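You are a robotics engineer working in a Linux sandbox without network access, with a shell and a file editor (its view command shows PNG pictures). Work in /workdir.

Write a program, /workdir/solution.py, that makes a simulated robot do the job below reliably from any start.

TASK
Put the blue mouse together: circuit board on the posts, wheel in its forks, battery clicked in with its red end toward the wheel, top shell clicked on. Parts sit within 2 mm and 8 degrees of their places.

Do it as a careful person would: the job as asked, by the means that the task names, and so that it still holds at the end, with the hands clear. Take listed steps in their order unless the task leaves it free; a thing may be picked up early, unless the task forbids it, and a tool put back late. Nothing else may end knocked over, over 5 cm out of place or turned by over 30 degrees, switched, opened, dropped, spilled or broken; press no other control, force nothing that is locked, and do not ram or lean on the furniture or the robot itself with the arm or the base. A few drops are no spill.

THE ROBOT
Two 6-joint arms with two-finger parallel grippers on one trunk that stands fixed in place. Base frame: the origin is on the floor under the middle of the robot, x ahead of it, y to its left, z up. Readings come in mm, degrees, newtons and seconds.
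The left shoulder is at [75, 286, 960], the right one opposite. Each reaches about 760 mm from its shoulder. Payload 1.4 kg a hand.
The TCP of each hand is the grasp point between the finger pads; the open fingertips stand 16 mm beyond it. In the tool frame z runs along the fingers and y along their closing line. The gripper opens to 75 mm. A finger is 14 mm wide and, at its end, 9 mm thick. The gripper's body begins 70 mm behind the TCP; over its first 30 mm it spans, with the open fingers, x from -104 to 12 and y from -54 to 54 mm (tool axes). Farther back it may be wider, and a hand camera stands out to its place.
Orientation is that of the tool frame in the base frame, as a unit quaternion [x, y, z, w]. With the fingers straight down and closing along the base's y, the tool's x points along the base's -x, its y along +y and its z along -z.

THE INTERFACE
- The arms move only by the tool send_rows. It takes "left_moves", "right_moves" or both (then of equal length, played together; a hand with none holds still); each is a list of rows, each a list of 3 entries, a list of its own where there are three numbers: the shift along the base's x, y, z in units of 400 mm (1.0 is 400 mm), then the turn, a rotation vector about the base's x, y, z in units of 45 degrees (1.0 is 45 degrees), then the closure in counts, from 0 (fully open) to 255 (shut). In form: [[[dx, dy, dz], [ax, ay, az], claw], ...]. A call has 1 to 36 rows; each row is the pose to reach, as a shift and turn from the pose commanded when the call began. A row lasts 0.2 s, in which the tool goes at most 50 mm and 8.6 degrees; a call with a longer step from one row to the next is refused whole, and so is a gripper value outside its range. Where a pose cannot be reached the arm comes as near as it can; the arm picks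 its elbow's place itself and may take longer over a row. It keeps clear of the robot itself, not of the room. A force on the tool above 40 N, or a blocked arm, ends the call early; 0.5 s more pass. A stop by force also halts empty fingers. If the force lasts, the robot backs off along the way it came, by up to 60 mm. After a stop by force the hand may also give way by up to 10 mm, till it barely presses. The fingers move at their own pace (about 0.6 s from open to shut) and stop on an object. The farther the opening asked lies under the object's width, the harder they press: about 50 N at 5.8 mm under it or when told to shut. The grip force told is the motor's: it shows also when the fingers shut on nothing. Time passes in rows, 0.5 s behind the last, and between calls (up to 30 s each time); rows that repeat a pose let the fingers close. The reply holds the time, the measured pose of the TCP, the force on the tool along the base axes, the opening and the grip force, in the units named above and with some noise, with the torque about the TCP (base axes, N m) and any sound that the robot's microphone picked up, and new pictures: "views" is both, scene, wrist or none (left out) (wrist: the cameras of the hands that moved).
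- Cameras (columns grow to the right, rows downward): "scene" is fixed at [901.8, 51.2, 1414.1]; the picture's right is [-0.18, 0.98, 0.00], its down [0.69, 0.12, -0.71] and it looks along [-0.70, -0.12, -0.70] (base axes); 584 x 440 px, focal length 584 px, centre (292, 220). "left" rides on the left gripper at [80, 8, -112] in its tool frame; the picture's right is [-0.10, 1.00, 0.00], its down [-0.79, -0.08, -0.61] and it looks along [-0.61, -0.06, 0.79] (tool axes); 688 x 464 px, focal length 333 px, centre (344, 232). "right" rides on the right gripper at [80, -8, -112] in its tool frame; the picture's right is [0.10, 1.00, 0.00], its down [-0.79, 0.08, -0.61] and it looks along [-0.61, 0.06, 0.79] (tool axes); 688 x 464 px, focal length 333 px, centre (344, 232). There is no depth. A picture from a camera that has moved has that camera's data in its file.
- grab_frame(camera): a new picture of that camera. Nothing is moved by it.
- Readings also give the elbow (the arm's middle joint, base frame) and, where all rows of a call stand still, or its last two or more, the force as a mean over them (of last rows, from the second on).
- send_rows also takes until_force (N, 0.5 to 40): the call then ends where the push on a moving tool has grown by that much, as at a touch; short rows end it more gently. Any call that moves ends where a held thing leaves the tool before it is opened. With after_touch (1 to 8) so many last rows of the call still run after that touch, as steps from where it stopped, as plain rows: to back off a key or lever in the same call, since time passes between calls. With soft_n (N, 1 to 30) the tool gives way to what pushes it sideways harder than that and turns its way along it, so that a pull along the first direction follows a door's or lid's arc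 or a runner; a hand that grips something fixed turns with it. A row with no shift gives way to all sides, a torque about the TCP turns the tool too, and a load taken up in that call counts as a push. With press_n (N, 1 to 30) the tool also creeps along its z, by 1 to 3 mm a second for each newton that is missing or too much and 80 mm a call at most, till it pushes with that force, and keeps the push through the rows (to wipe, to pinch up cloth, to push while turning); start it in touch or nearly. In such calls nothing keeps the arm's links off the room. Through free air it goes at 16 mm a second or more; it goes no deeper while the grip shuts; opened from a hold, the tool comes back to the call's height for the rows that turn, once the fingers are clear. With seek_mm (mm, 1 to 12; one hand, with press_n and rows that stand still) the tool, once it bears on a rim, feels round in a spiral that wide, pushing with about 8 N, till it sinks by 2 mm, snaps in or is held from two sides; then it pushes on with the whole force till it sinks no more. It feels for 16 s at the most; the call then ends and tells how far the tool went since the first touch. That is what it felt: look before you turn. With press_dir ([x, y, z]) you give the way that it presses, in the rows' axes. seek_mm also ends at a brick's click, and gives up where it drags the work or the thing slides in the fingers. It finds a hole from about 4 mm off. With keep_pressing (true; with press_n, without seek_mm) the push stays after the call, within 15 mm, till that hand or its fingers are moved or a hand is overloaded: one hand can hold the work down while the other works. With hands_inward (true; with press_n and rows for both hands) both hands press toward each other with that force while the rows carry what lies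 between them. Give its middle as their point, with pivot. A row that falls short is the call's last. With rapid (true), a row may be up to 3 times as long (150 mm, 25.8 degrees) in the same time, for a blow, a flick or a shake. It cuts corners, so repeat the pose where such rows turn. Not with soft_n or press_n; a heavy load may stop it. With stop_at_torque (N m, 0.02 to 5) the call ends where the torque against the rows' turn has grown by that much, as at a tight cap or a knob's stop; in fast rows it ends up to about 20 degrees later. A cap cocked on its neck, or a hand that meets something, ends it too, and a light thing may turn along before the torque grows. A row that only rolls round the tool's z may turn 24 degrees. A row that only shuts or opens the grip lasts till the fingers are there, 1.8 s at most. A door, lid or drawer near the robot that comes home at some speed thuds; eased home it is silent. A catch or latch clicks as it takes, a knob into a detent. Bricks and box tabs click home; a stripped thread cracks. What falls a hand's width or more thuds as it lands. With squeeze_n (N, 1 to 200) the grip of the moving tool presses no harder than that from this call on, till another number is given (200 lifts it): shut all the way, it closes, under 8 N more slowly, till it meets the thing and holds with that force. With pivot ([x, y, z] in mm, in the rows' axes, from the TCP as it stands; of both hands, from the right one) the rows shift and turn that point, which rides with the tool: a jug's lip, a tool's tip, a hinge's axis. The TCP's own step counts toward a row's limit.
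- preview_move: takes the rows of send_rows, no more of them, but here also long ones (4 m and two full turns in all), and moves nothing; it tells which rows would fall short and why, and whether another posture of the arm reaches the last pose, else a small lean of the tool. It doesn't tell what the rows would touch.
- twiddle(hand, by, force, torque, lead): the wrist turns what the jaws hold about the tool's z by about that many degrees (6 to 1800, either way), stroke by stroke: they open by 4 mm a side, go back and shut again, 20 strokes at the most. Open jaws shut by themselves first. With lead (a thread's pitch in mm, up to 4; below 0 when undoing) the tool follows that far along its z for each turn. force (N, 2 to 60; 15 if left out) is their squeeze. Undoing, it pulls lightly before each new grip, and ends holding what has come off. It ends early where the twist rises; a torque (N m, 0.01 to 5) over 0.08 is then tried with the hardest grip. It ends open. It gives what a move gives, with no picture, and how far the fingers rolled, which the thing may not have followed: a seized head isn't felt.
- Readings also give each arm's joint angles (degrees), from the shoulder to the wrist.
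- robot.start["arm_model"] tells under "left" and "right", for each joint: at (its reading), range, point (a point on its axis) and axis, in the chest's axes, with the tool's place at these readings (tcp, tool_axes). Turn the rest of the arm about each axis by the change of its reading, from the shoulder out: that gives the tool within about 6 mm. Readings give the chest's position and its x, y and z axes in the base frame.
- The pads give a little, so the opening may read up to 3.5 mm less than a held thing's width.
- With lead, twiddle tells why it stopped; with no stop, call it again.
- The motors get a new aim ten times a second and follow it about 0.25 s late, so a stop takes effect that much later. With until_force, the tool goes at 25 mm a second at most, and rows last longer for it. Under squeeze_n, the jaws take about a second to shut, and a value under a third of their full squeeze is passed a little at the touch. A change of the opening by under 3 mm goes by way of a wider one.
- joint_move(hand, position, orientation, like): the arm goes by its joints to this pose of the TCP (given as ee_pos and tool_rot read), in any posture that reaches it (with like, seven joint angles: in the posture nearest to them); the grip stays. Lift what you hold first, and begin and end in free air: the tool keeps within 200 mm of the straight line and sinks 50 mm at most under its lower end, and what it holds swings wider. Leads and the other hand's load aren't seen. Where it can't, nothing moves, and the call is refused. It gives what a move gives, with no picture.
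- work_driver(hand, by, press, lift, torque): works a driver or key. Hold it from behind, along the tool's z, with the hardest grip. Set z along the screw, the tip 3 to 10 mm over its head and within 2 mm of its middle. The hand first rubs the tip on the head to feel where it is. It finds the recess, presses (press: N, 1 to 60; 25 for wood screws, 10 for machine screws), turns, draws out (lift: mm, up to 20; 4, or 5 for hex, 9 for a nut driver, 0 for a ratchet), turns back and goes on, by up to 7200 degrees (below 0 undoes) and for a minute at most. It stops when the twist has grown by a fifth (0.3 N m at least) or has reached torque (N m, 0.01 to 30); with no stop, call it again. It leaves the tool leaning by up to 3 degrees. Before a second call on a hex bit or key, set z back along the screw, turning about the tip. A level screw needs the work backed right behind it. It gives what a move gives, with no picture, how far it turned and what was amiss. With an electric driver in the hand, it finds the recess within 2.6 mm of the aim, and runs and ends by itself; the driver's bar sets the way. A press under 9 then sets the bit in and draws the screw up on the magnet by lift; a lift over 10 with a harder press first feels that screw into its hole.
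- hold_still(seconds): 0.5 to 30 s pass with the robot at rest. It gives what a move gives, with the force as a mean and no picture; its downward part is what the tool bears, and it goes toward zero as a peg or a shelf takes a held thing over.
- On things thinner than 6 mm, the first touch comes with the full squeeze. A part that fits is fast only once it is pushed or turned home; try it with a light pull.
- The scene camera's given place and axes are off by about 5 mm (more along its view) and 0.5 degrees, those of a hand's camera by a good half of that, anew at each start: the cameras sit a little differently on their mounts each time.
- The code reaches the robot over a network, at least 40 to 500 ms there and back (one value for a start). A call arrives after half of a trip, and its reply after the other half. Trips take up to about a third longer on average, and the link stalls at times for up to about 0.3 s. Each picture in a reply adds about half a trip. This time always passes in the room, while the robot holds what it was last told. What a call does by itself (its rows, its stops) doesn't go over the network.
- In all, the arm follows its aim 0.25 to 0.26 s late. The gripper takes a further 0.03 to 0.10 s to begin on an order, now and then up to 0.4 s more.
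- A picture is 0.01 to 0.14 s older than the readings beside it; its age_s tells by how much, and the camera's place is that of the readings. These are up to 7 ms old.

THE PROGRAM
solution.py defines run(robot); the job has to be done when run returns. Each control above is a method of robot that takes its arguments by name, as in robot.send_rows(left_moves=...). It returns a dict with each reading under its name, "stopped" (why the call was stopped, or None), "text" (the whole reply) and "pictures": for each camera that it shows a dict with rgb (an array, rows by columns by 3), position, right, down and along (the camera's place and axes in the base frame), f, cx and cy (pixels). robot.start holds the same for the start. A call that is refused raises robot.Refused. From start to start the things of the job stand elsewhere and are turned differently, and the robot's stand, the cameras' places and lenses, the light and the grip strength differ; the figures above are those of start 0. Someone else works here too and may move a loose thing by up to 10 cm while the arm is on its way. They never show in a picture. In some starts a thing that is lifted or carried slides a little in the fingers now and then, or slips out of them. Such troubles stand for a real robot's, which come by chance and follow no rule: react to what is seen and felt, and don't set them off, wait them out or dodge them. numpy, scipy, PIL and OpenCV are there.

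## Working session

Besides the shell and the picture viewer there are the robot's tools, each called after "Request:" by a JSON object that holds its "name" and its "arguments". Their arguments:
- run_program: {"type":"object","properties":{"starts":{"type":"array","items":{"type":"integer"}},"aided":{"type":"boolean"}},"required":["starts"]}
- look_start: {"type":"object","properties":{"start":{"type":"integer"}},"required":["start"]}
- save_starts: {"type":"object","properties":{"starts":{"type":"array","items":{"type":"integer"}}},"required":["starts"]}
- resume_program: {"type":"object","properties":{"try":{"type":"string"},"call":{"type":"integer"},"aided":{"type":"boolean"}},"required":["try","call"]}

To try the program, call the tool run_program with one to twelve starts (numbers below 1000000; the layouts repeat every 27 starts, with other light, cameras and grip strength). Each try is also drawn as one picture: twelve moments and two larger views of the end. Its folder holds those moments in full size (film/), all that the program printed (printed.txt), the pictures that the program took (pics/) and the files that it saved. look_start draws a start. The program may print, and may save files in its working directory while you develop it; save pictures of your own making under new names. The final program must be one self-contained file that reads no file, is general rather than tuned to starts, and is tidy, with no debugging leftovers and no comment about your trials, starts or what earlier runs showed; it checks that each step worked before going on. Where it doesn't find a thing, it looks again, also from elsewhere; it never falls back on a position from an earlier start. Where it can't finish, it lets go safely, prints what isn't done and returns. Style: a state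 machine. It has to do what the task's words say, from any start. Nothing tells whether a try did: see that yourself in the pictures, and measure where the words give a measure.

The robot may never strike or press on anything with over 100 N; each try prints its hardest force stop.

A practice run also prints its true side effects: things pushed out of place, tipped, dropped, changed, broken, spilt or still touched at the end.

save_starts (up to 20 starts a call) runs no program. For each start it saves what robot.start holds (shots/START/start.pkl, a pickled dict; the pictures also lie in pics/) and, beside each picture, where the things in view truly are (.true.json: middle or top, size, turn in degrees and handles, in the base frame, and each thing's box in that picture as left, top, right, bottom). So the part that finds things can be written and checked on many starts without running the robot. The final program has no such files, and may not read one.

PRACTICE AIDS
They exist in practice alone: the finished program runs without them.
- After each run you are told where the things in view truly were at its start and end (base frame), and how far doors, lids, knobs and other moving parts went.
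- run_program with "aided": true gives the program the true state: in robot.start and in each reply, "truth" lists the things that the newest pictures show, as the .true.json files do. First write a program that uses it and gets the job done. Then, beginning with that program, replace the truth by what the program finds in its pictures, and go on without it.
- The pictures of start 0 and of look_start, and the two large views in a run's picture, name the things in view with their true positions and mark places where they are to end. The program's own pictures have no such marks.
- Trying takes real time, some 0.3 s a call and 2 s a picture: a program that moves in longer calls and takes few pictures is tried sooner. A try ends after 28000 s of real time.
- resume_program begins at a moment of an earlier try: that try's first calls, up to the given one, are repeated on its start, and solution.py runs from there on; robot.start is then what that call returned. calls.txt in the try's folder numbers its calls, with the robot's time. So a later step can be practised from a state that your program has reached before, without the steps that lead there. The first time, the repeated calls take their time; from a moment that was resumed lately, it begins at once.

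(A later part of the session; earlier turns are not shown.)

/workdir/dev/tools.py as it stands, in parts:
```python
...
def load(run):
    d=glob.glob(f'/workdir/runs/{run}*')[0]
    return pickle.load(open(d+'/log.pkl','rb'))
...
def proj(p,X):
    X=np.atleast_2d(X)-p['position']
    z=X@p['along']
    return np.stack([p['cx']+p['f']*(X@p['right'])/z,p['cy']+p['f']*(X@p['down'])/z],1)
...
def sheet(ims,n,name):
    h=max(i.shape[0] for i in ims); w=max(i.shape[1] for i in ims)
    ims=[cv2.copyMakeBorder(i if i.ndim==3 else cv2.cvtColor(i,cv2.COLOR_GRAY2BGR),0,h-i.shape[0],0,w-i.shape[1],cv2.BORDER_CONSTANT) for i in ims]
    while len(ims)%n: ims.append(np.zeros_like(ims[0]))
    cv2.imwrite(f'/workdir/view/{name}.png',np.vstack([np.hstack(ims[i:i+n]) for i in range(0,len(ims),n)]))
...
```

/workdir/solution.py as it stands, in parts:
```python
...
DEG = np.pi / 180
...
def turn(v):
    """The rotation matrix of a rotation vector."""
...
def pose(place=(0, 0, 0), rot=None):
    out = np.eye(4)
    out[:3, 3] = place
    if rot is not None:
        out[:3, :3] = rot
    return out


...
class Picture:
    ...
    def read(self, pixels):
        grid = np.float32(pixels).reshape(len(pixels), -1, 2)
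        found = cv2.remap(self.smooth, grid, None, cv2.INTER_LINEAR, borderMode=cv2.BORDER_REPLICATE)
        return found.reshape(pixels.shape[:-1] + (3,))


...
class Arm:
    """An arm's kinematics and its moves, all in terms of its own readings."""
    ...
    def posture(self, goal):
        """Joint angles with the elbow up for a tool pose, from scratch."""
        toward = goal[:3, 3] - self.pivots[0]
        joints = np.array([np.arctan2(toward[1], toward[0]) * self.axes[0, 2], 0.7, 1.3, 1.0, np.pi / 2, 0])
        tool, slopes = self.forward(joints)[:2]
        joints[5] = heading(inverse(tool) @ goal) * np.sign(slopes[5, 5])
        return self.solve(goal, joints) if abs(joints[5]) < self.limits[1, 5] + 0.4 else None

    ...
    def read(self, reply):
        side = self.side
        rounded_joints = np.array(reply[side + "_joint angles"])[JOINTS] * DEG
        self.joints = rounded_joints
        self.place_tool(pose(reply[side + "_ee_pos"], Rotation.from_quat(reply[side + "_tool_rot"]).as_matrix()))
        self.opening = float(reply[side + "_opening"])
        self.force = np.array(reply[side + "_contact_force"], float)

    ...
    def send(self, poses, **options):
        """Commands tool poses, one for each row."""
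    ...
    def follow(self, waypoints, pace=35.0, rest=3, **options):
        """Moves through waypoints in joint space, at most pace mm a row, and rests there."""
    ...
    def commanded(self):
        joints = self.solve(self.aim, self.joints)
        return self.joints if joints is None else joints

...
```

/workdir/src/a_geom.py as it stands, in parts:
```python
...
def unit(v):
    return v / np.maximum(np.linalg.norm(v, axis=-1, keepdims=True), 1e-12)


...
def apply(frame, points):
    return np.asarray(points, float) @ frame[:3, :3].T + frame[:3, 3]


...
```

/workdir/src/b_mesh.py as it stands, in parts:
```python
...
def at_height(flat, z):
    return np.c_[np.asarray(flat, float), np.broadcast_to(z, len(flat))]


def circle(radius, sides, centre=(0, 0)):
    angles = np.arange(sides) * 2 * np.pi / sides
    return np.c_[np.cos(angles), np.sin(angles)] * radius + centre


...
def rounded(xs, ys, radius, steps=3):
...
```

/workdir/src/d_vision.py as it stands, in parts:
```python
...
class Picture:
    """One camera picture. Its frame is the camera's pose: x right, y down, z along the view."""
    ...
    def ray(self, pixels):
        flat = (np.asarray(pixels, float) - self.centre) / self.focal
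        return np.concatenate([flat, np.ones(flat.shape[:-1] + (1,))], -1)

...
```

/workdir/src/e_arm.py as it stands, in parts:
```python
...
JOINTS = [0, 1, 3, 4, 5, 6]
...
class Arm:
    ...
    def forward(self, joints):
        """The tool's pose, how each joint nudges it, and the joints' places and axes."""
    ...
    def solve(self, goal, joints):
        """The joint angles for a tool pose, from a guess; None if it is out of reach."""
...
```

Request:
{"name": "run_program", "arguments": {"starts": [8]}}

```text
start 8: the program ran to its end; ended at 499 s after 363 calls; force stops 0; side effects: none; picture: runs/008_start8/film.png
truly, at the start (base frame, mm): mouse circuit board middle [362.0, -86.0, 769.0], turned -36.0 degrees; orange scroll wheel middle [386.0, 89.0, 777.0], turned -45.0 degrees; mouse battery middle [461.0, -36.0, 771.0], turned -45.0 degrees; blue top shell middle [506.0, -81.0, 778.0], turned -45.0 degrees; mouse bottom shell middle [410.0, 14.0, 772.0], turned -45.0 degrees; shallow service tray middle [414.0, 11.0, 770.0], turned -45.0 degrees; yellow screwdriver middle [307.0, 304.0, 766.0], turned 129.0 degrees; 8 mm case screw middle [453.0, 193.0, 769.0], turned -135.0 degrees; 6 mm case screw middle [464.0, 171.0, 767.0], turned -145.0 degrees; 8 mm case screw middle [478.0, 153.0, 767.0], turned 60.0 degrees; 6 mm case screw middle [468.0, 187.0, 767.0], turned -123.0 degrees; 6 mm case screw middle [453.0, 212.0, 767.0], turned 114.0 degrees; 8 mm case screw middle [482.0, 158.0, 767.0], turned -108.0 degrees; 6 mm case screw middle [461.0, 202.0, 767.0], turned 163.0 degrees; 8 mm case screw middle [480.0, 169.0, 768.0], turned 166.0 degrees; 8 mm case screw middle [482.0, 179.0, 772.0], turned 153.0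 degrees
truly, at the end (base frame, mm): mouse circuit board middle [362.0, -86.0, 769.0], turned -36.0 degrees; orange scroll wheel middle [386.0, 89.0, 777.0], turned -45.0 degrees; mouse battery middle [483.0, -16.0, 771.0], turned -45.0 degrees; blue top shell middle [506.0, -81.0, 778.0], turned -45.0 degrees; shallow service tray middle [414.0, 11.0, 770.0], turned -45.0 degrees; mouse bottom shell middle [410.0, 14.0, 772.0], turned -45.0 degrees; yellow screwdriver middle [307.0, 304.0, 766.0], turned 129.0 degrees; green screwdriver middle [298.0, 457.0, 771.0], turned 43.0 degrees; smartphone middle [387.0, 325.0, 764.0], turned -55.0 degrees; eraser middle [389.0, 414.0, 764.0], turned -43.0 degrees; 8 mm case screw middle [478.0, 153.0, 767.0], turned 60.0 degrees; 8 mm case screw middle [482.0, 158.0, 767.0], turned -108.0 degrees; bench drawer middle [393.0, 89.0, 661.0], slid to 0.0 (shut 0.0, open 300.0); 8 mm case screw middle [480.0, 169.0, 768.0], turned 166.0 degrees; 6 mm case screw middle [464.0, 171.0, 767.0], turned -145.0 degrees; 8 mm case screw middle [487.0, 171.0, 768.0], turned -75.0 degrees
truly, parts that move: bench drawer slides from 0 (shut) to 300 (open) mm: 0 at the start, 0 to 0 on the way, 0 at the end
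band [0.92 0.83 2.25 2.92 1.47]
band [2.17 2.15 4.52 2.78 1.38]
band [1.38 0.57 1.41 2.68 2.05]
band [0.9  1.95 1.82 0.68 0.9 ]
band [1.6  1.28 2.59 1.6  3.  ]
band [1.78 2.5  2.49 1.42 4.22]
band [4.99 1.45 2.39 1.29 3.02]
band [2.32 2.1  3.72 1.09 2.23]
band [3.31 1.51 1.64 0.67 1.26]
band [1.48 0.77 1.71 2.62 1.41]
band [1.83 1.56 1.35 0.99 2.08]
band [2.53 0.51 2.14 1.05 1.42]
plain [1.5  0.88 0.49 0.49 0.78]
plain [3.36 2.1  1.57 1.66 2.89]
plain [2.27 0.53 0.53 1.54 3.26]
plain [2.84 1.86 1.73 0.52 0.52]
plain [1.43 0.68 0.39 4.19 2.34]
plain [4.18 0.74 5.89 1.4  0.95]
plain [1.95 1.21 1.22 2.21 4.14]
plain [2.   2.56 2.89 2.3  0.6 ]
plain [1.23 1.08 1.68 0.93 0.59]
plain [3.62 1.03 1.5  3.24 0.72]
plain [1.52 1.34 1.23 3.32 0.81]
plain [1.57 0.83 0.56 0.72 2.19]
band1 [1.49 1.5  2.37 1.23 2.21]
band1 [1.42 0.54 0.66 0.86 0.97]
band1 [2.8  1.02 1.14 1.59 2.8 ]
band1 [2.41 3.48 2.62 6.1  1.21]
band1 [2.14 1.1  2.74 1.73 1.46]
band1 [2.43 1.46 1.74 1.91 5.7 ]
band1 [2.92 2.05 3.5  1.52 0.5 ]
band1 [2.62 1.09 2.   1.59 0.91]
band1 [2.4  1.41 2.02 1.7  4.95]
band1 [3.06 2.96 1.55 1.05 0.94]
band1 [1.92 1.21 1.29 1.15 1.15]
band1 [0.99 2.15 2.21 1.14 0.63]
band [1.76 1.68 1.16 1.89 1.88]
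band [2.02 2.15 1.5  1.29 6.17]
band [1.64 0.67 2.98 2.55 0.68]
band [0.71 1.83 2.65 3.81 1.62]
band [3.73 5.92 1.58 2.85 4.55]
band [2.84 1.83 7.34 1.59 1.76]
band [1.74 0.61 1.05 0.45 0.57]
band [2.02 1.28 1.04 1.17 2.56]
band [1.94 1.69 1.5  5.09 2.15]
band [4.11 1.77 0.98 1.85 0.84]
band [0.87 0.84 2.31 2.26 1.79]
band [1.63 1.52 1.07 2.74 2.56]
plain [1.77 0.61 0.61 0.83 0.9 ]
plain [1.6  3.24 4.96 2.28 2.74]
plain [4.1  0.81 0.58 0.58 0.91]
plain [5.55 0.76 0.94 4.7  4.81]
plain [4.72 2.73 1.77 2.85 0.49]
plain [1.76 0.94 1.85 1.98 2.67]
plain [3.32 2.16 1.21 1.6  1.66]
plain [1.01 0.76 0.11 0.04 1.16]
plain [4.75 0.54 0.7  3.62 1.69]
plain [1.07 1.31 1.19 1.4  0.45]
plain [1.52 4.15 0.88 0.76 0.59]
plain [1.4  2.51 2.65 2.88 0.29]
band1 [3.52 1.31 2.61 1.56 1.53]
band1 [1.6  2.68 2.71 1.75 1.21]
band1 [3.41 0.81 1.93 2.68 1.68]
band1 [1.18 1.84 2.53 2.51 0.99]
band1 [2.97 2.16 1.79 3.43 6.29]
band1 [3.51 4.83 0.89 0.71 0.84]
band1 [1.98 1.99 1.9  1.9  1.82]
band1 [2.79 2.05 1.82 1.78 2.2 ]
band1 [2.35 1.94 1.94 1.88 1.86]
band1 [1.94 0.77 2.16 1.32 1.25]
band1 [3.04 2.75 1.02 0.88 1.37]
band1 [3.17 1.74 1.54 2.68 1.97]
```

```bash
cd /workdir/dev; cat > plot.py <<'E'
import cv2, numpy as np
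def scatter(xs,ys,title='',xl=None,yl=None,size=(520,420),cols=None,lines=False):
    im=np.full((size[1],size[0],3),255,np.uint8)
    series=list(zip(xs,ys)) if isinstance(xs,list) and np.ndim(xs[0]) else [(xs,ys)]
    ax=np.concatenate([s[0] for s in series]); ay=np.concatenate([s[1] for s in series])
    xl=xl or (ax.min(),ax.max()+1e-9); yl=yl or (ay.min(),ay.max()+1e-9)
    def P(x,y): return (int(40+(x-xl[0])/(xl[1]-xl[0])*(size[0]-50)),int(size[1]-25-(y-yl[0])/(yl[1]-yl[0])*(size[1]-45)))
    def ticks(l):
        st=10**np.floor(np.log10((l[1]-l[0])/4)); st*= 5 if (l[1]-l[0])/st>25 else 2 if (l[1]-l[0])/st>10 else 1
        return np.arange(np.ceil(l[0]/st),np.floor(l[1]/st)+1)*st
    for t in ticks(xl): cv2.line(im,P(t,yl[0]),P(t,yl[1]),(120,)*3 if t==0 else (225,)*3); cv2.putText(im,'%g'%t,(P(t,0)[0]-12,size[1]-8),0,.4,(0,0,0))
    for t in ticks(yl): cv2.line(im,P(xl[0],t),P(xl[1],t),(120,)*3 if t==0 else (225,)*3); cv2.putText(im,'%g'%t,(2,P(0,t)[1]+4),0,.4,(0,0,0))
    C=cols or [(200,0,0),(0,0,220),(0,150,0),(200,0,200),(0,150,200),(100,100,0)]
    for k,(x,y) in enumerate(series):
        pts=[P(a,b) for a,b in zip(x,y)]
        for p in pts: cv2.circle(im,p,2,C[k%len(C)],-1)
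        if lines: cv2.polylines(im,[np.array(pts)],False,C[k%len(C)],1,cv2.LINE_AA)
    cv2.putText(im,title,(50,14),0,.5,(0,0,0))
    return im
E
python - <<'E'
from tools import *
from plot import *
L=load('008'); q0,c0,c,q=(np.degrees([l[i] for l in L]) for i in (4,5,6,7))
sheet([scatter((c-q0)[:,j],(q-q0)[:,j],f'joint {j+1}: moved vs (cmd - start)',(-1.5,1.5),(-1.5,1.5),size=(540,540)) for j in range(6)],3,'w')
E
```

```text
(no output)
```

View /workdir/view/w.png

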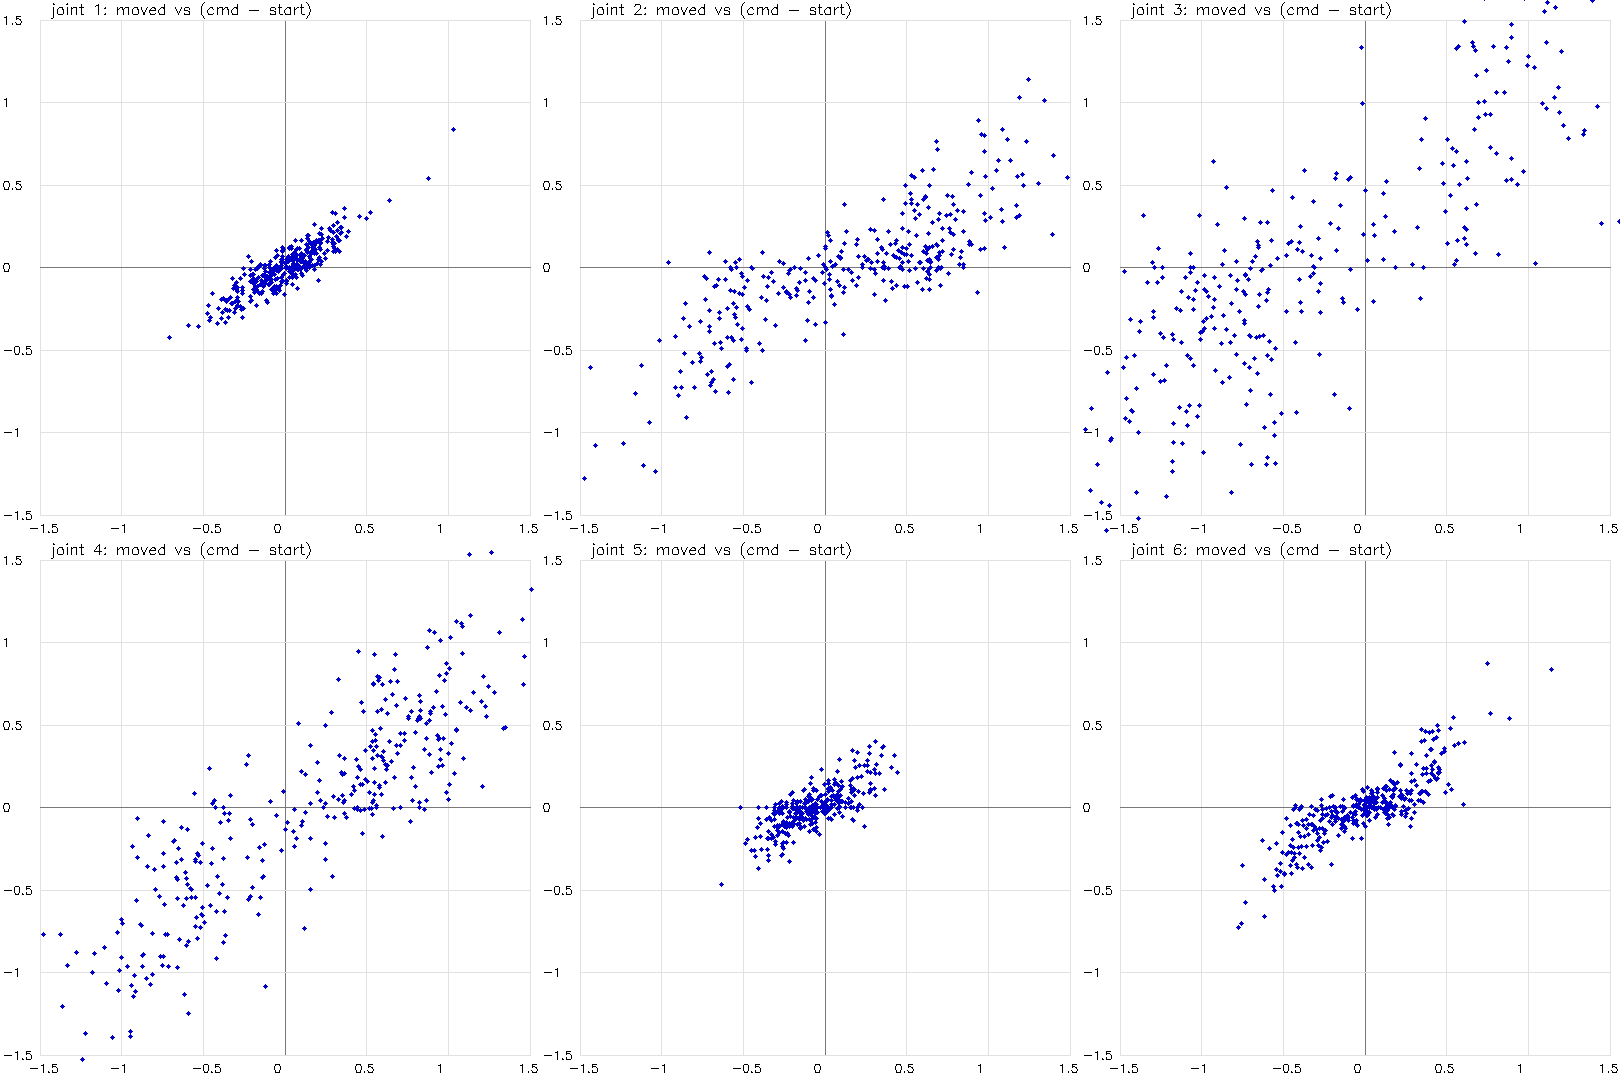

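```bash
cd /workdir; cat > dev/ex6.py <<'E'
import pickle
def run(robot):
    rng=np.random.default_rng(1); log=[]
    DOWN=np.diag([-1.,1,-1])
    L,a=Arm(robot,'left'),Arm(robot,'right')
    L.follow([L.posture(pose([260,300,980],DOWN))])
    T=pose([400,0,870],turn(45*DEG*Z)@DOWN); a.follow([a.posture(T)])
    def note(tag,r): log.append((tag,r['time_s'],a.commanded(),a.joints.copy(),a.aim[:3,3].copy(),np.array(r['right_ee_pos']),a.force))
    for d in ([0,0,-5],[0,0,5],[3,3,0],[0,0,-1.5],[-3,-3,0]):
        note('step',a.send([pose(d)@a.aim]))
        for i in range(12):
            r=robot.hold_still(seconds=0.5); a.read(r); note('step',r)
    for d in ([0,0,-.3],[0,0,.3],[.2,.2,0],[-.2,-.2,0]):
        for i in range(35): note('ramp',a.send([pose(d)@a.aim]))
    for d in ([0,0,-.3],[0,0,.3]):
        for i in range(12): note('smooth',a.send([pose(np.array(d)*k)@a.aim for k in range(1,11)]))
    pickle.dump(log,open('log.pkl','wb'))
E
cat src/[a-e]_*.py dev/ex6.py > solution.py
```

```text
(no output)
```

Request:
{"name": "run_program", "arguments": {"starts": [8]}}

```text
start 8: the program ran to its end; ended at 285 s after 231 calls; force stops 0; side effects: none; picture: runs/009_start8/film.png
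truly, at the start (base frame, mm): mouse circuit board middle [362.0, -86.0, 769.0], turned -36.0 degrees; orange scroll wheel middle [386.0, 89.0, 777.0], turned -45.0 degrees; mouse battery middle [461.0, -36.0, 771.0], turned -45.0 degrees; blue top shell middle [506.0, -81.0, 778.0], turned -45.0 degrees; mouse bottom shell middle [410.0, 14.0, 772.0], turned -45.0 degrees; shallow service tray middle [414.0, 11.0, 770.0], turned -45.0 degrees; yellow screwdriver middle [307.0, 304.0, 766.0], turned 129.0 degrees; 8 mm case screw middle [453.0, 193.0, 769.0], turned -135.0 degrees; 6 mm case screw middle [464.0, 171.0, 767.0], turned -145.0 degrees; 8 mm case screw middle [478.0, 153.0, 767.0], turned 60.0 degrees; 6 mm case screw middle [468.0, 187.0, 767.0], turned -123.0 degrees; 6 mm case screw middle [453.0, 212.0, 767.0], turned 114.0 degrees; 8 mm case screw middle [482.0, 158.0, 767.0], turned -108.0 degrees; 6 mm case screw middle [461.0, 202.0, 767.0], turned 163.0 degrees; 8 mm case screw middle [480.0, 169.0, 768.0], turned 166.0 degrees; 8 mm case screw middle [482.0, 179.0, 772.0], turned 153.0 degrees
truly, at the end (base frame, mm): mouse circuit board middle [362.0, -86.0, 769.0], turned -36.0 degrees; orange scroll wheel middle [386.0, 89.0, 777.0], turned -45.0 degrees; mouse battery middle [461.0, -36.0, 771.0], turned -45.0 degrees; blue top shell middle [506.0, -81.0, 778.0], turned -45.0 degrees; mouse bottom shell middle [410.0, 14.0, 772.0], turned -45.0 degrees; shallow service tray middle [414.0, 11.0, 770.0], turned -45.0 degrees; 8 mm case screw middle [478.0, 153.0, 767.0], turned 60.0 degrees; 8 mm case screw middle [482.0, 158.0, 767.0], turned -108.0 degrees; 6 mm case screw middle [464.0, 171.0, 767.0], turned -145.0 degrees; 8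 mm case screw middle [480.0, 169.0, 768.0], turned 166.0 degrees; 8 mm case screw middle [487.0, 171.0, 768.0], turned -75.0 degrees; 8 mm case screw middle [491.0, 175.0, 773.0], turned -108.0 degrees; 8 mm case screw middle [482.0, 179.0, 772.0], turned 153.0 degrees; bench drawer middle [393.0, 89.0, 661.0], slid to 0.0 (shut 0.0, open 300.0); 5 mm case screw middle [498.0, 173.0, 767.0], turned -66.0 degrees; 6 mm case screw middle [468.0, 187.0, 767.0], turned -123.0 degrees
truly, parts that move: bench drawer slides from 0 (shut) to 300 (open) mm: 0 at the start, 0 to 0 on the way, 0 at the end
```

```bash
cd /workdir/dev; cat > t3.py <<'E'
from tools import *
from plot import *
import sys
L=load(sys.argv[1]); ims=[]
for tag in dict.fromkeys(l[0] for l in L):
    S=[l for l in L if l[0]==tag]; t=np.array([l[1] for l in S]); c,q=(np.degrees([l[i] for l in S]) for i in (2,3)); A,P=(np.array([l[i] for l in S]) for i in (4,5))
    if tag=='step':
        ims.append(scatter([t]*6,[x[:,j]-c[0,j] for x in (c,q) for j in (1,2,3)],tag+' q2 q3 q4',size=(800,400),lines=True,cols=[(255,170,170),(170,170,255),(150,220,150),(200,0,0),(0,0,220),(0,150,0)]))
    else: ims.append(scatter([t]*3,[(q-c)[:,j] for j in (1,2,3)],tag+' q2 q3 q4 minus cmd',size=(800,400),lines=True))
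    ims.append(scatter([t]*3,[(P-A)[:,j] for j in range(3)],tag+' xyz minus cmd',size=(800,400),lines=True))
sheet(ims,2,'w')
E
python t3.py 009
```

```text
(no output)
```

View /workdir/view/w.png

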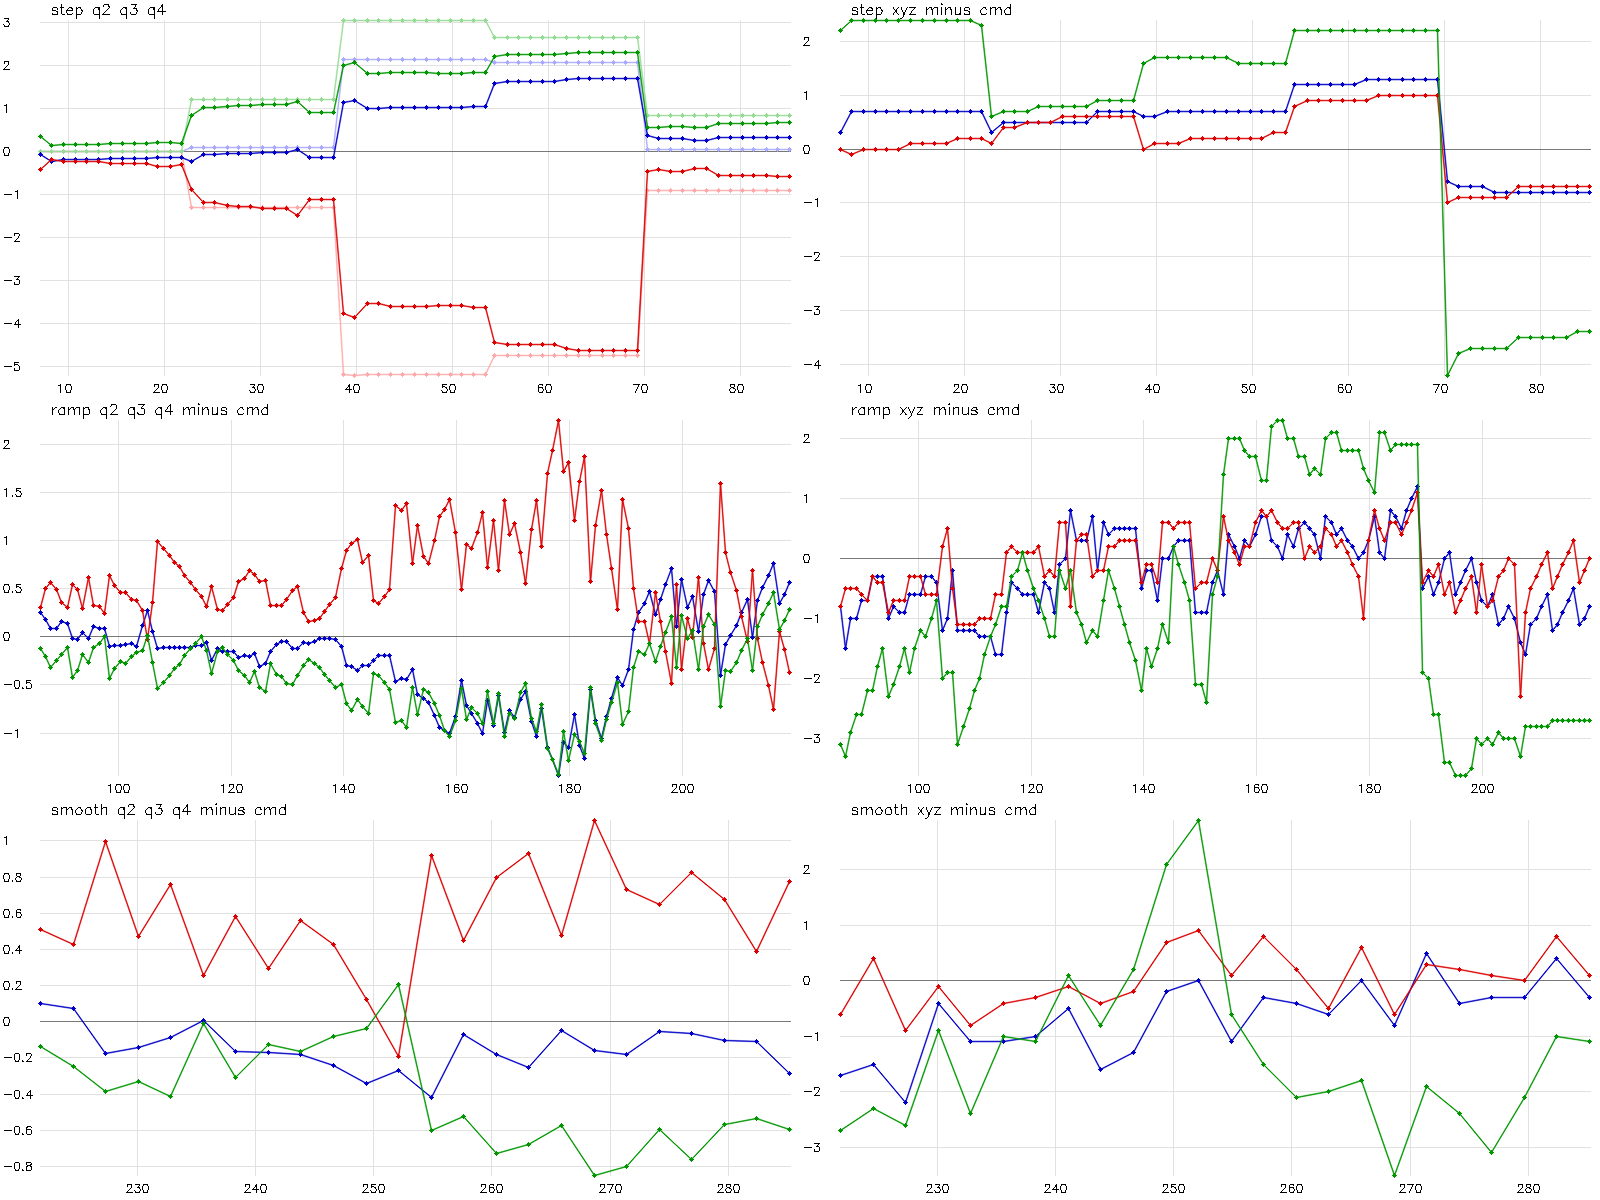

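```bash
cd /workdir/dev; cat > lib.py <<'E'
import glob as _g
for _f in sorted(_g.glob('/workdir/src/[a-z]_*.py')): exec(compile(open(_f).read(),_f,'exec'))
from tools import *
np.set_printoptions(precision=2,suppress=True,linewidth=170)
class Fake:
    def __init__(s,start): s.start=start
def shot(i): return pickle.load(open(f'/workdir/shots/{i}/start.pkl','rb'))
E
python - <<'E'
from lib import *
a=Arm(Fake(shot(8)),'right'); L=load('008')
for half in (0,1):
  for mode in ('band','plain','band1'):
    S=[l for l in L[half*180:half*180+180] if l[0]==mode]
    E=np.array([a.forward(l[7])[0][:3,3]-a.forward(l[3])[0][:3,3] for l in S]).reshape(12,5,3)
    lat=np.linalg.norm(E[...,:2],axis=2)
    print(np.degrees(S[0][3]),mode,'lat',np.sqrt((lat**2).mean(0)),'best',np.minimum.accumulate(lat,1).mean(0),'z',np.sqrt((E[...,2]**2).mean(0)))
E
```

```text
[41.82 58.96 45.99 75.05 90.   -3.18] band lat [1.35 1.07 1.32 1.06 1.87] best [1.13 0.69 0.59 0.44 0.37] z [1.95 1.14 2.13 1.51 1.23]
[41.6  57.61 48.59 73.8  90.   -3.4 ] plain lat [1.27 0.9  1.07 1.09 0.97] best [1.2  0.74 0.55 0.51 0.44] z [2.13 1.03 1.91 1.91 1.8 ]
[41.94 58.41 47.05 74.53 90.   -3.06] band1 lat [1.57 1.55 1.75 1.71 1.88] best [1.29 0.96 0.81 0.69 0.59] z [1.68 1.02 1.2  1.45 1.72]
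[ 26.48  57.84  48.45  73.71  90.   -18.52] band lat [1.61 1.68 1.31 1.69 2.19] best [1.39 1.02 0.73 0.72 0.66] z [1.64 1.49 2.37 1.96 1.65]
[ 26.53  57.13  49.64  73.23  90.   -18.47] plain lat [1.4  1.01 1.07 1.02 0.92] best [1.24 0.58 0.44 0.41 0.29] z [2.81 1.8  1.59 2.12 1.76]
[ 26.62  57.28  49.58  73.13  90.   -18.38] band1 lat [1.88 1.89 1.51 1.76 1.84] best [1.71 1.14 0.78 0.74 0.69] z [1.98 1.32 1.28 1.08 1.47]
```

```bash
cd /workdir/dev; python - <<'E'
from lib import *
import json
ims=[]
for i in (0,12,18,20,7,2):
    p=shot(i)['pictures']['scene']; im=(255*(bgr(p)/255.)**.6).astype(np.uint8)
    def line(a,b,c): 
        u=proj(p,np.array([a,b],float)); cv2.line(im,tuple(u[0].astype(int)),tuple(u[1].astype(int)),c,1,cv2.LINE_AA)
    for z in (850,895): line([135,-380,z],[135,380,z],(0,255,0))
    th={t['name']:t for t in json.load(open(f'../shots/{i}/pics/000_scene.true.json'))['things']}
    t=th['shallow service tray']; T=pose(t['centre'],turn(t['yaw']*DEG*Z)); T[2,3]=764; T=T@pose([-5,0,0])
    R=apply(T,at_height(rounded((-62-62,-62+62),(188-62,188+62),25),50))
    for a,b in zip(R,np.roll(R,1,0)): line(a,b,(0,0,255))
    ims.append(im)
sheet(ims,3,'w')
E
```

```text
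Traceback (most recent call last):
  File "<stdin>", line 10, in <module>
KeyError: 'shallow service tray'
```

View /workdir/view/w.png

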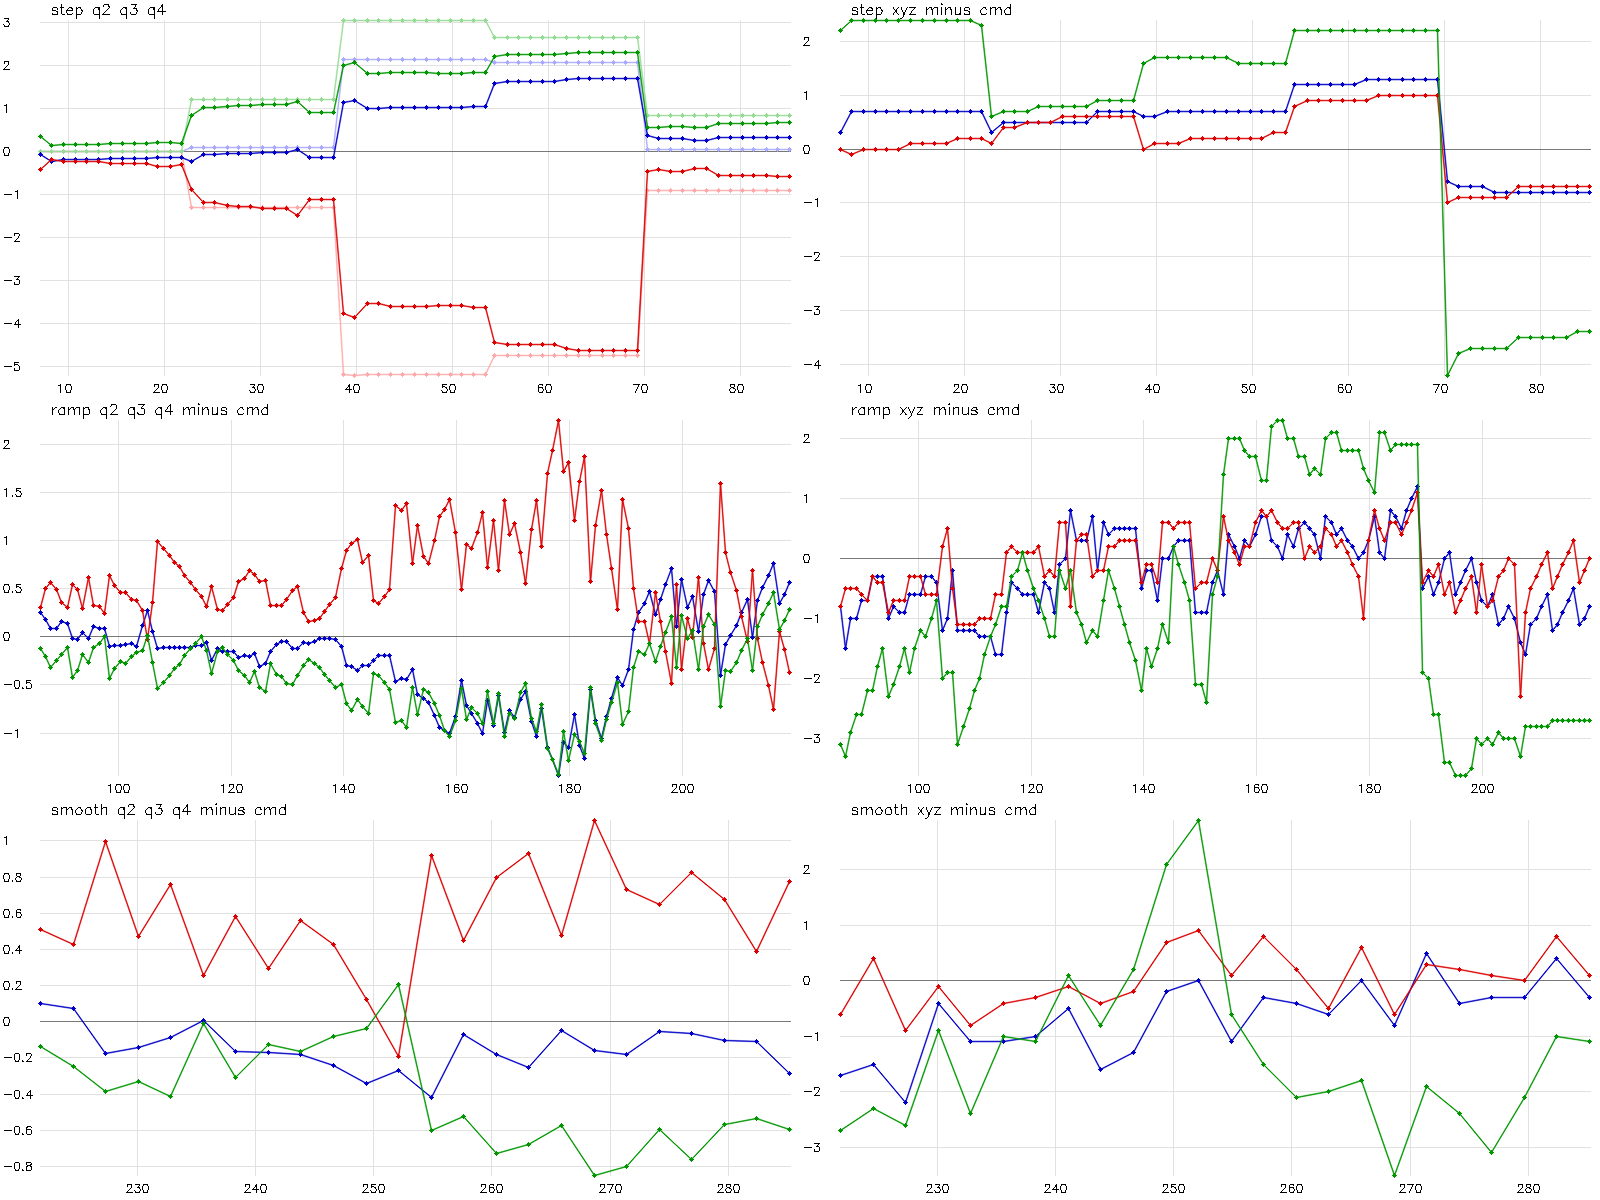

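```bash
cd /workdir/dev; cat >> lib.py <<'E'
import json
NAMES={'mouse circuit board':'board','orange scroll wheel':'wheel','mouse battery':'battery','blue top shell':'top','mouse bottom shell':'base','shallow service tray':'tray'}
def truth(i):
    th={}
    for c in ('left','right','scene'):
        for t in json.load(open(f'/workdir/shots/{i}/pics/000_{c}.true.json'))['things']:
            if t['name'] in NAMES: th[NAMES[t['name']]]=t
    w=th['wheel']; B=pose(w['centre'],turn(w['yaw']*DEG*Z))@pose([70,-35,-13])
    out=dict(base=B,wheel=B@pose([-70,35,13]),battery=B@pose([72,0,7]),top=B@pose([135,0,0]),tub=B@pose([-62,188,-4]))
    if 'top' in th: out['top']=pose(np.array(th['top']['centre'])-[0,0,14],turn(th['top']['yaw']*DEG*Z))
    b=th['board']; out['board']=pose(b['centre'],turn(b['yaw']*DEG*Z))@pose([0,0,-9]); out['tilt']=b['tilt']
    return out
E
python - <<'E'
from lib import *
ims=[]
for i in (0,12,18,20,7,2):
    p=shot(i)['pictures']['scene']; im=(255*(bgr(p)/255.)**.6).astype(np.uint8)
    def line(a,b,c): 
        u=proj(p,np.array([a,b],float)); cv2.line(im,tuple(u[0].astype(int)),tuple(u[1].astype(int)),c,1,cv2.LINE_AA)
    for z in (850,895): line([135,-380,z],[135,380,z],(0,255,0))
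    R=apply(truth(i)['tub'],at_height(rounded((-62,62),(-62,62),25),54))
    for a,b in zip(R,np.roll(R,1,0)): line(a,b,(0,0,255))
    ims.append(im)
sheet(ims,3,'w')
E
```

```text
(no output)
```

View /workdir/view/w.png

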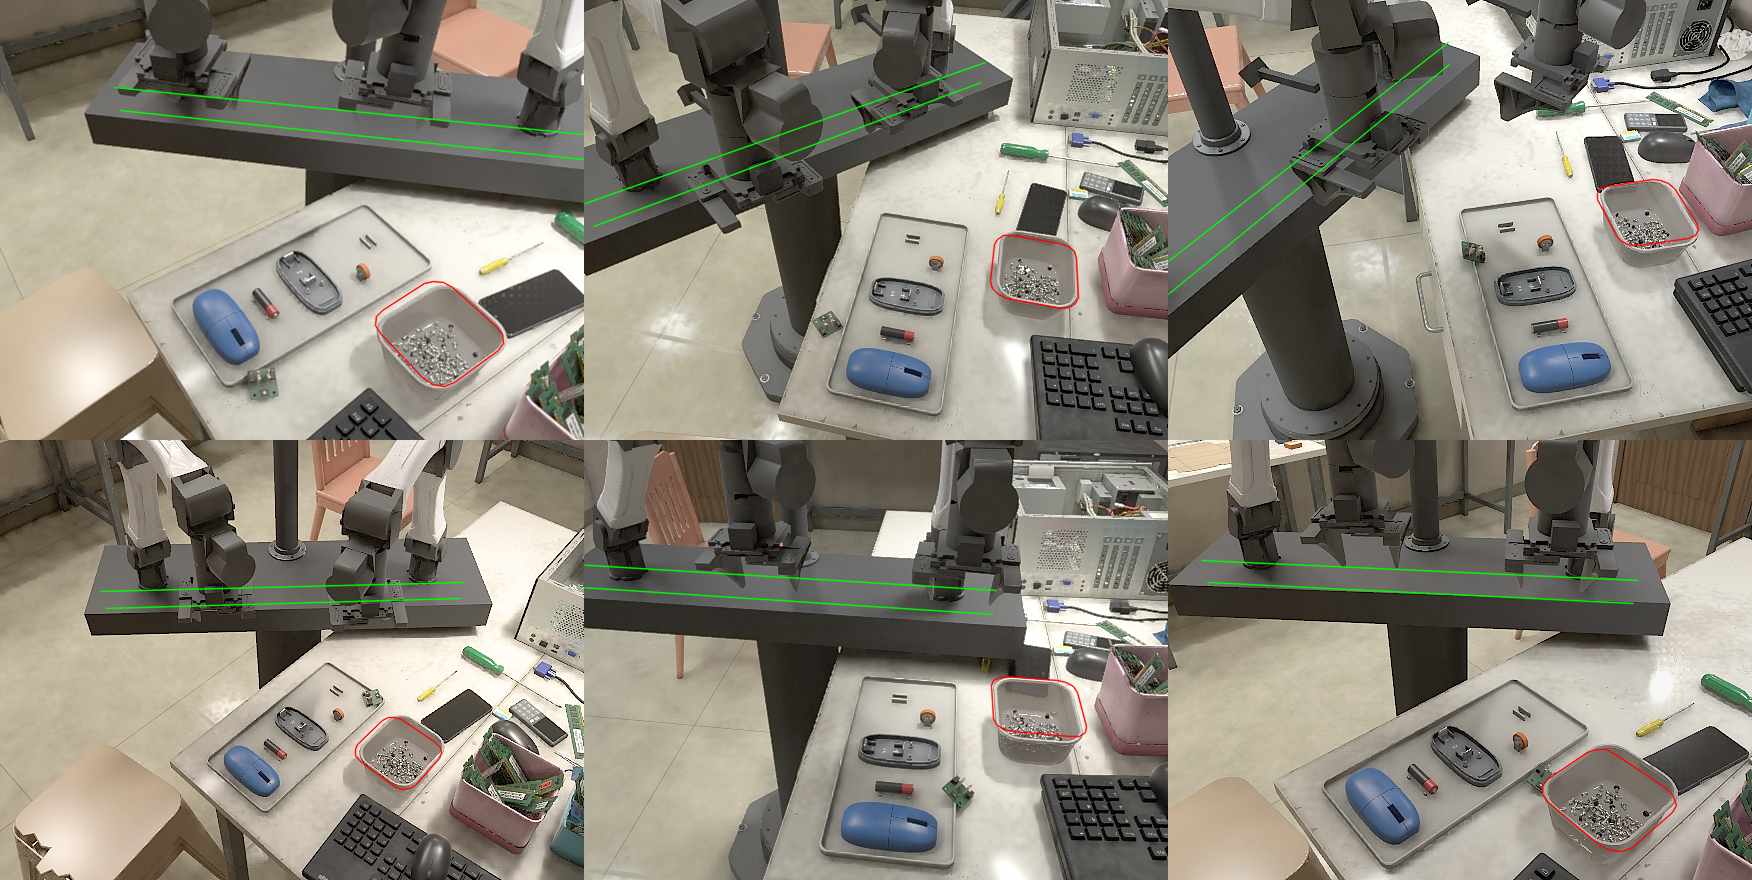

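```bash
cd /workdir/dev; python - <<'E'
from lib import *
def tri(obs):
    A=np.zeros((3,3));b=np.zeros(3)
    for i,u in obs:
        p=Picture(shot(i)['pictures']['scene']); d=unit(p.frame[:3,:3]@p.ray(u)); M=np.eye(3)-np.outer(d,d); A+=M;b+=M@p.frame[:3,3]
    return np.linalg.solve(A,b)
print('left top',tri([(12,(428,79)),(18,(311,63)),(20,(491,165)),(7,(439,183)),(2,(502,164))]))
print('left bottom',tri([(12,(424,105)),(18,(310,86)),(20,(487,186)),(7,(438,214)),(2,(495,195))]))
print('right top',tri([(0,(85,114)),(20,(86,174))]))
E
ls /workdir/runs/008_start8/film | head -20
```

```text
left top [170.74 428.26 858.35]
left bottom [167.53 434.36 796.72]
right top [ 209.64 -395.17  894.59]
00_0s.png
01_23s.png
02_45s.png
03_77s.png
04_99s.png
05_125s.png
06_156s.png
07_196s.png
08_245s.png
09_338s.png
10_419s.png
11_499s.png
```

View /workdir/runs/008_start8/film.png

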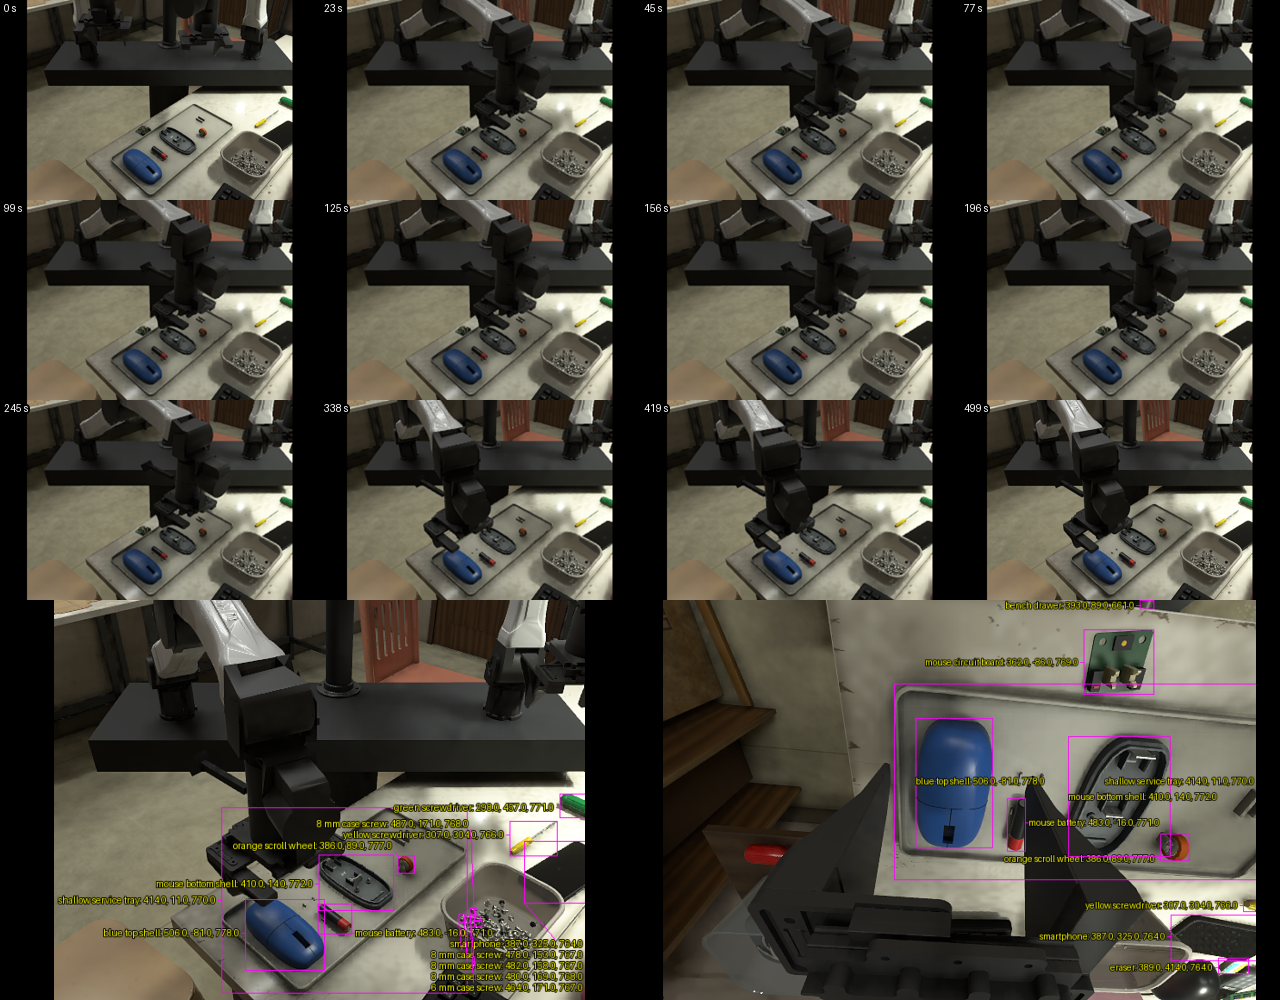

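```bash
cd /workdir/dev; python - <<'E'
from lib import *
L=load('005'); st=L[0]['rep']; h='left'; a=Arm(Fake(st),h); C=a.aim.copy(); rows=[]
for l in L[1:]:
    r=l['rep']
    if l.get('hand')!=h and l['tag']!='dither': continue
    if 'rows' in l: dp,dr=np.array(l['rows'][-1][0])*400,np.array(l['rows'][-1][1])*45
    elif 'dp' in l: dp,dr=l['dp'],l['dr']
    else: dp=dr=np.zeros(3)
    C=pose(C[:3,3]+dp,turn(np.radians(dr))@C[:3,:3])
    q=np.radians(np.array(r[h+'_joint angles'])[JOINTS]); qc=a.solve(C,q)
    if qc is None: continue
    T,J,_,_=a.forward(q); R=T[:3,:3]
    tau=J[:3].T@(R.T@r[h+'_contact_force'])/1000+J[3:].T@(R.T@r[h+'_ft_torque'])
    rows.append(np.r_[qc-q,tau])
A=np.array(rows)
from plot import *
sheet([scatter(np.degrees(A[:,j]),A[:,6+j],f'joint {j+1} torque vs lag') for j in range(6)],3,'w')
for j in range(6): print(np.polyfit(A[:,j],A[:,6+j],1),np.corrcoef(A[:,j],A[:,6+j])[0,1])
E
```

```text
[-11.89  -0.01] -0.17404302295367433
[5.97 0.05] 0.14575560757294617
[-30.7    0.01] -0.4906302738251501
[15.94  0.02] 0.3330683064414461
[-1.78  0.  ] -0.05675485211814459
[-1.1 -0. ] -0.09150012120209362
```

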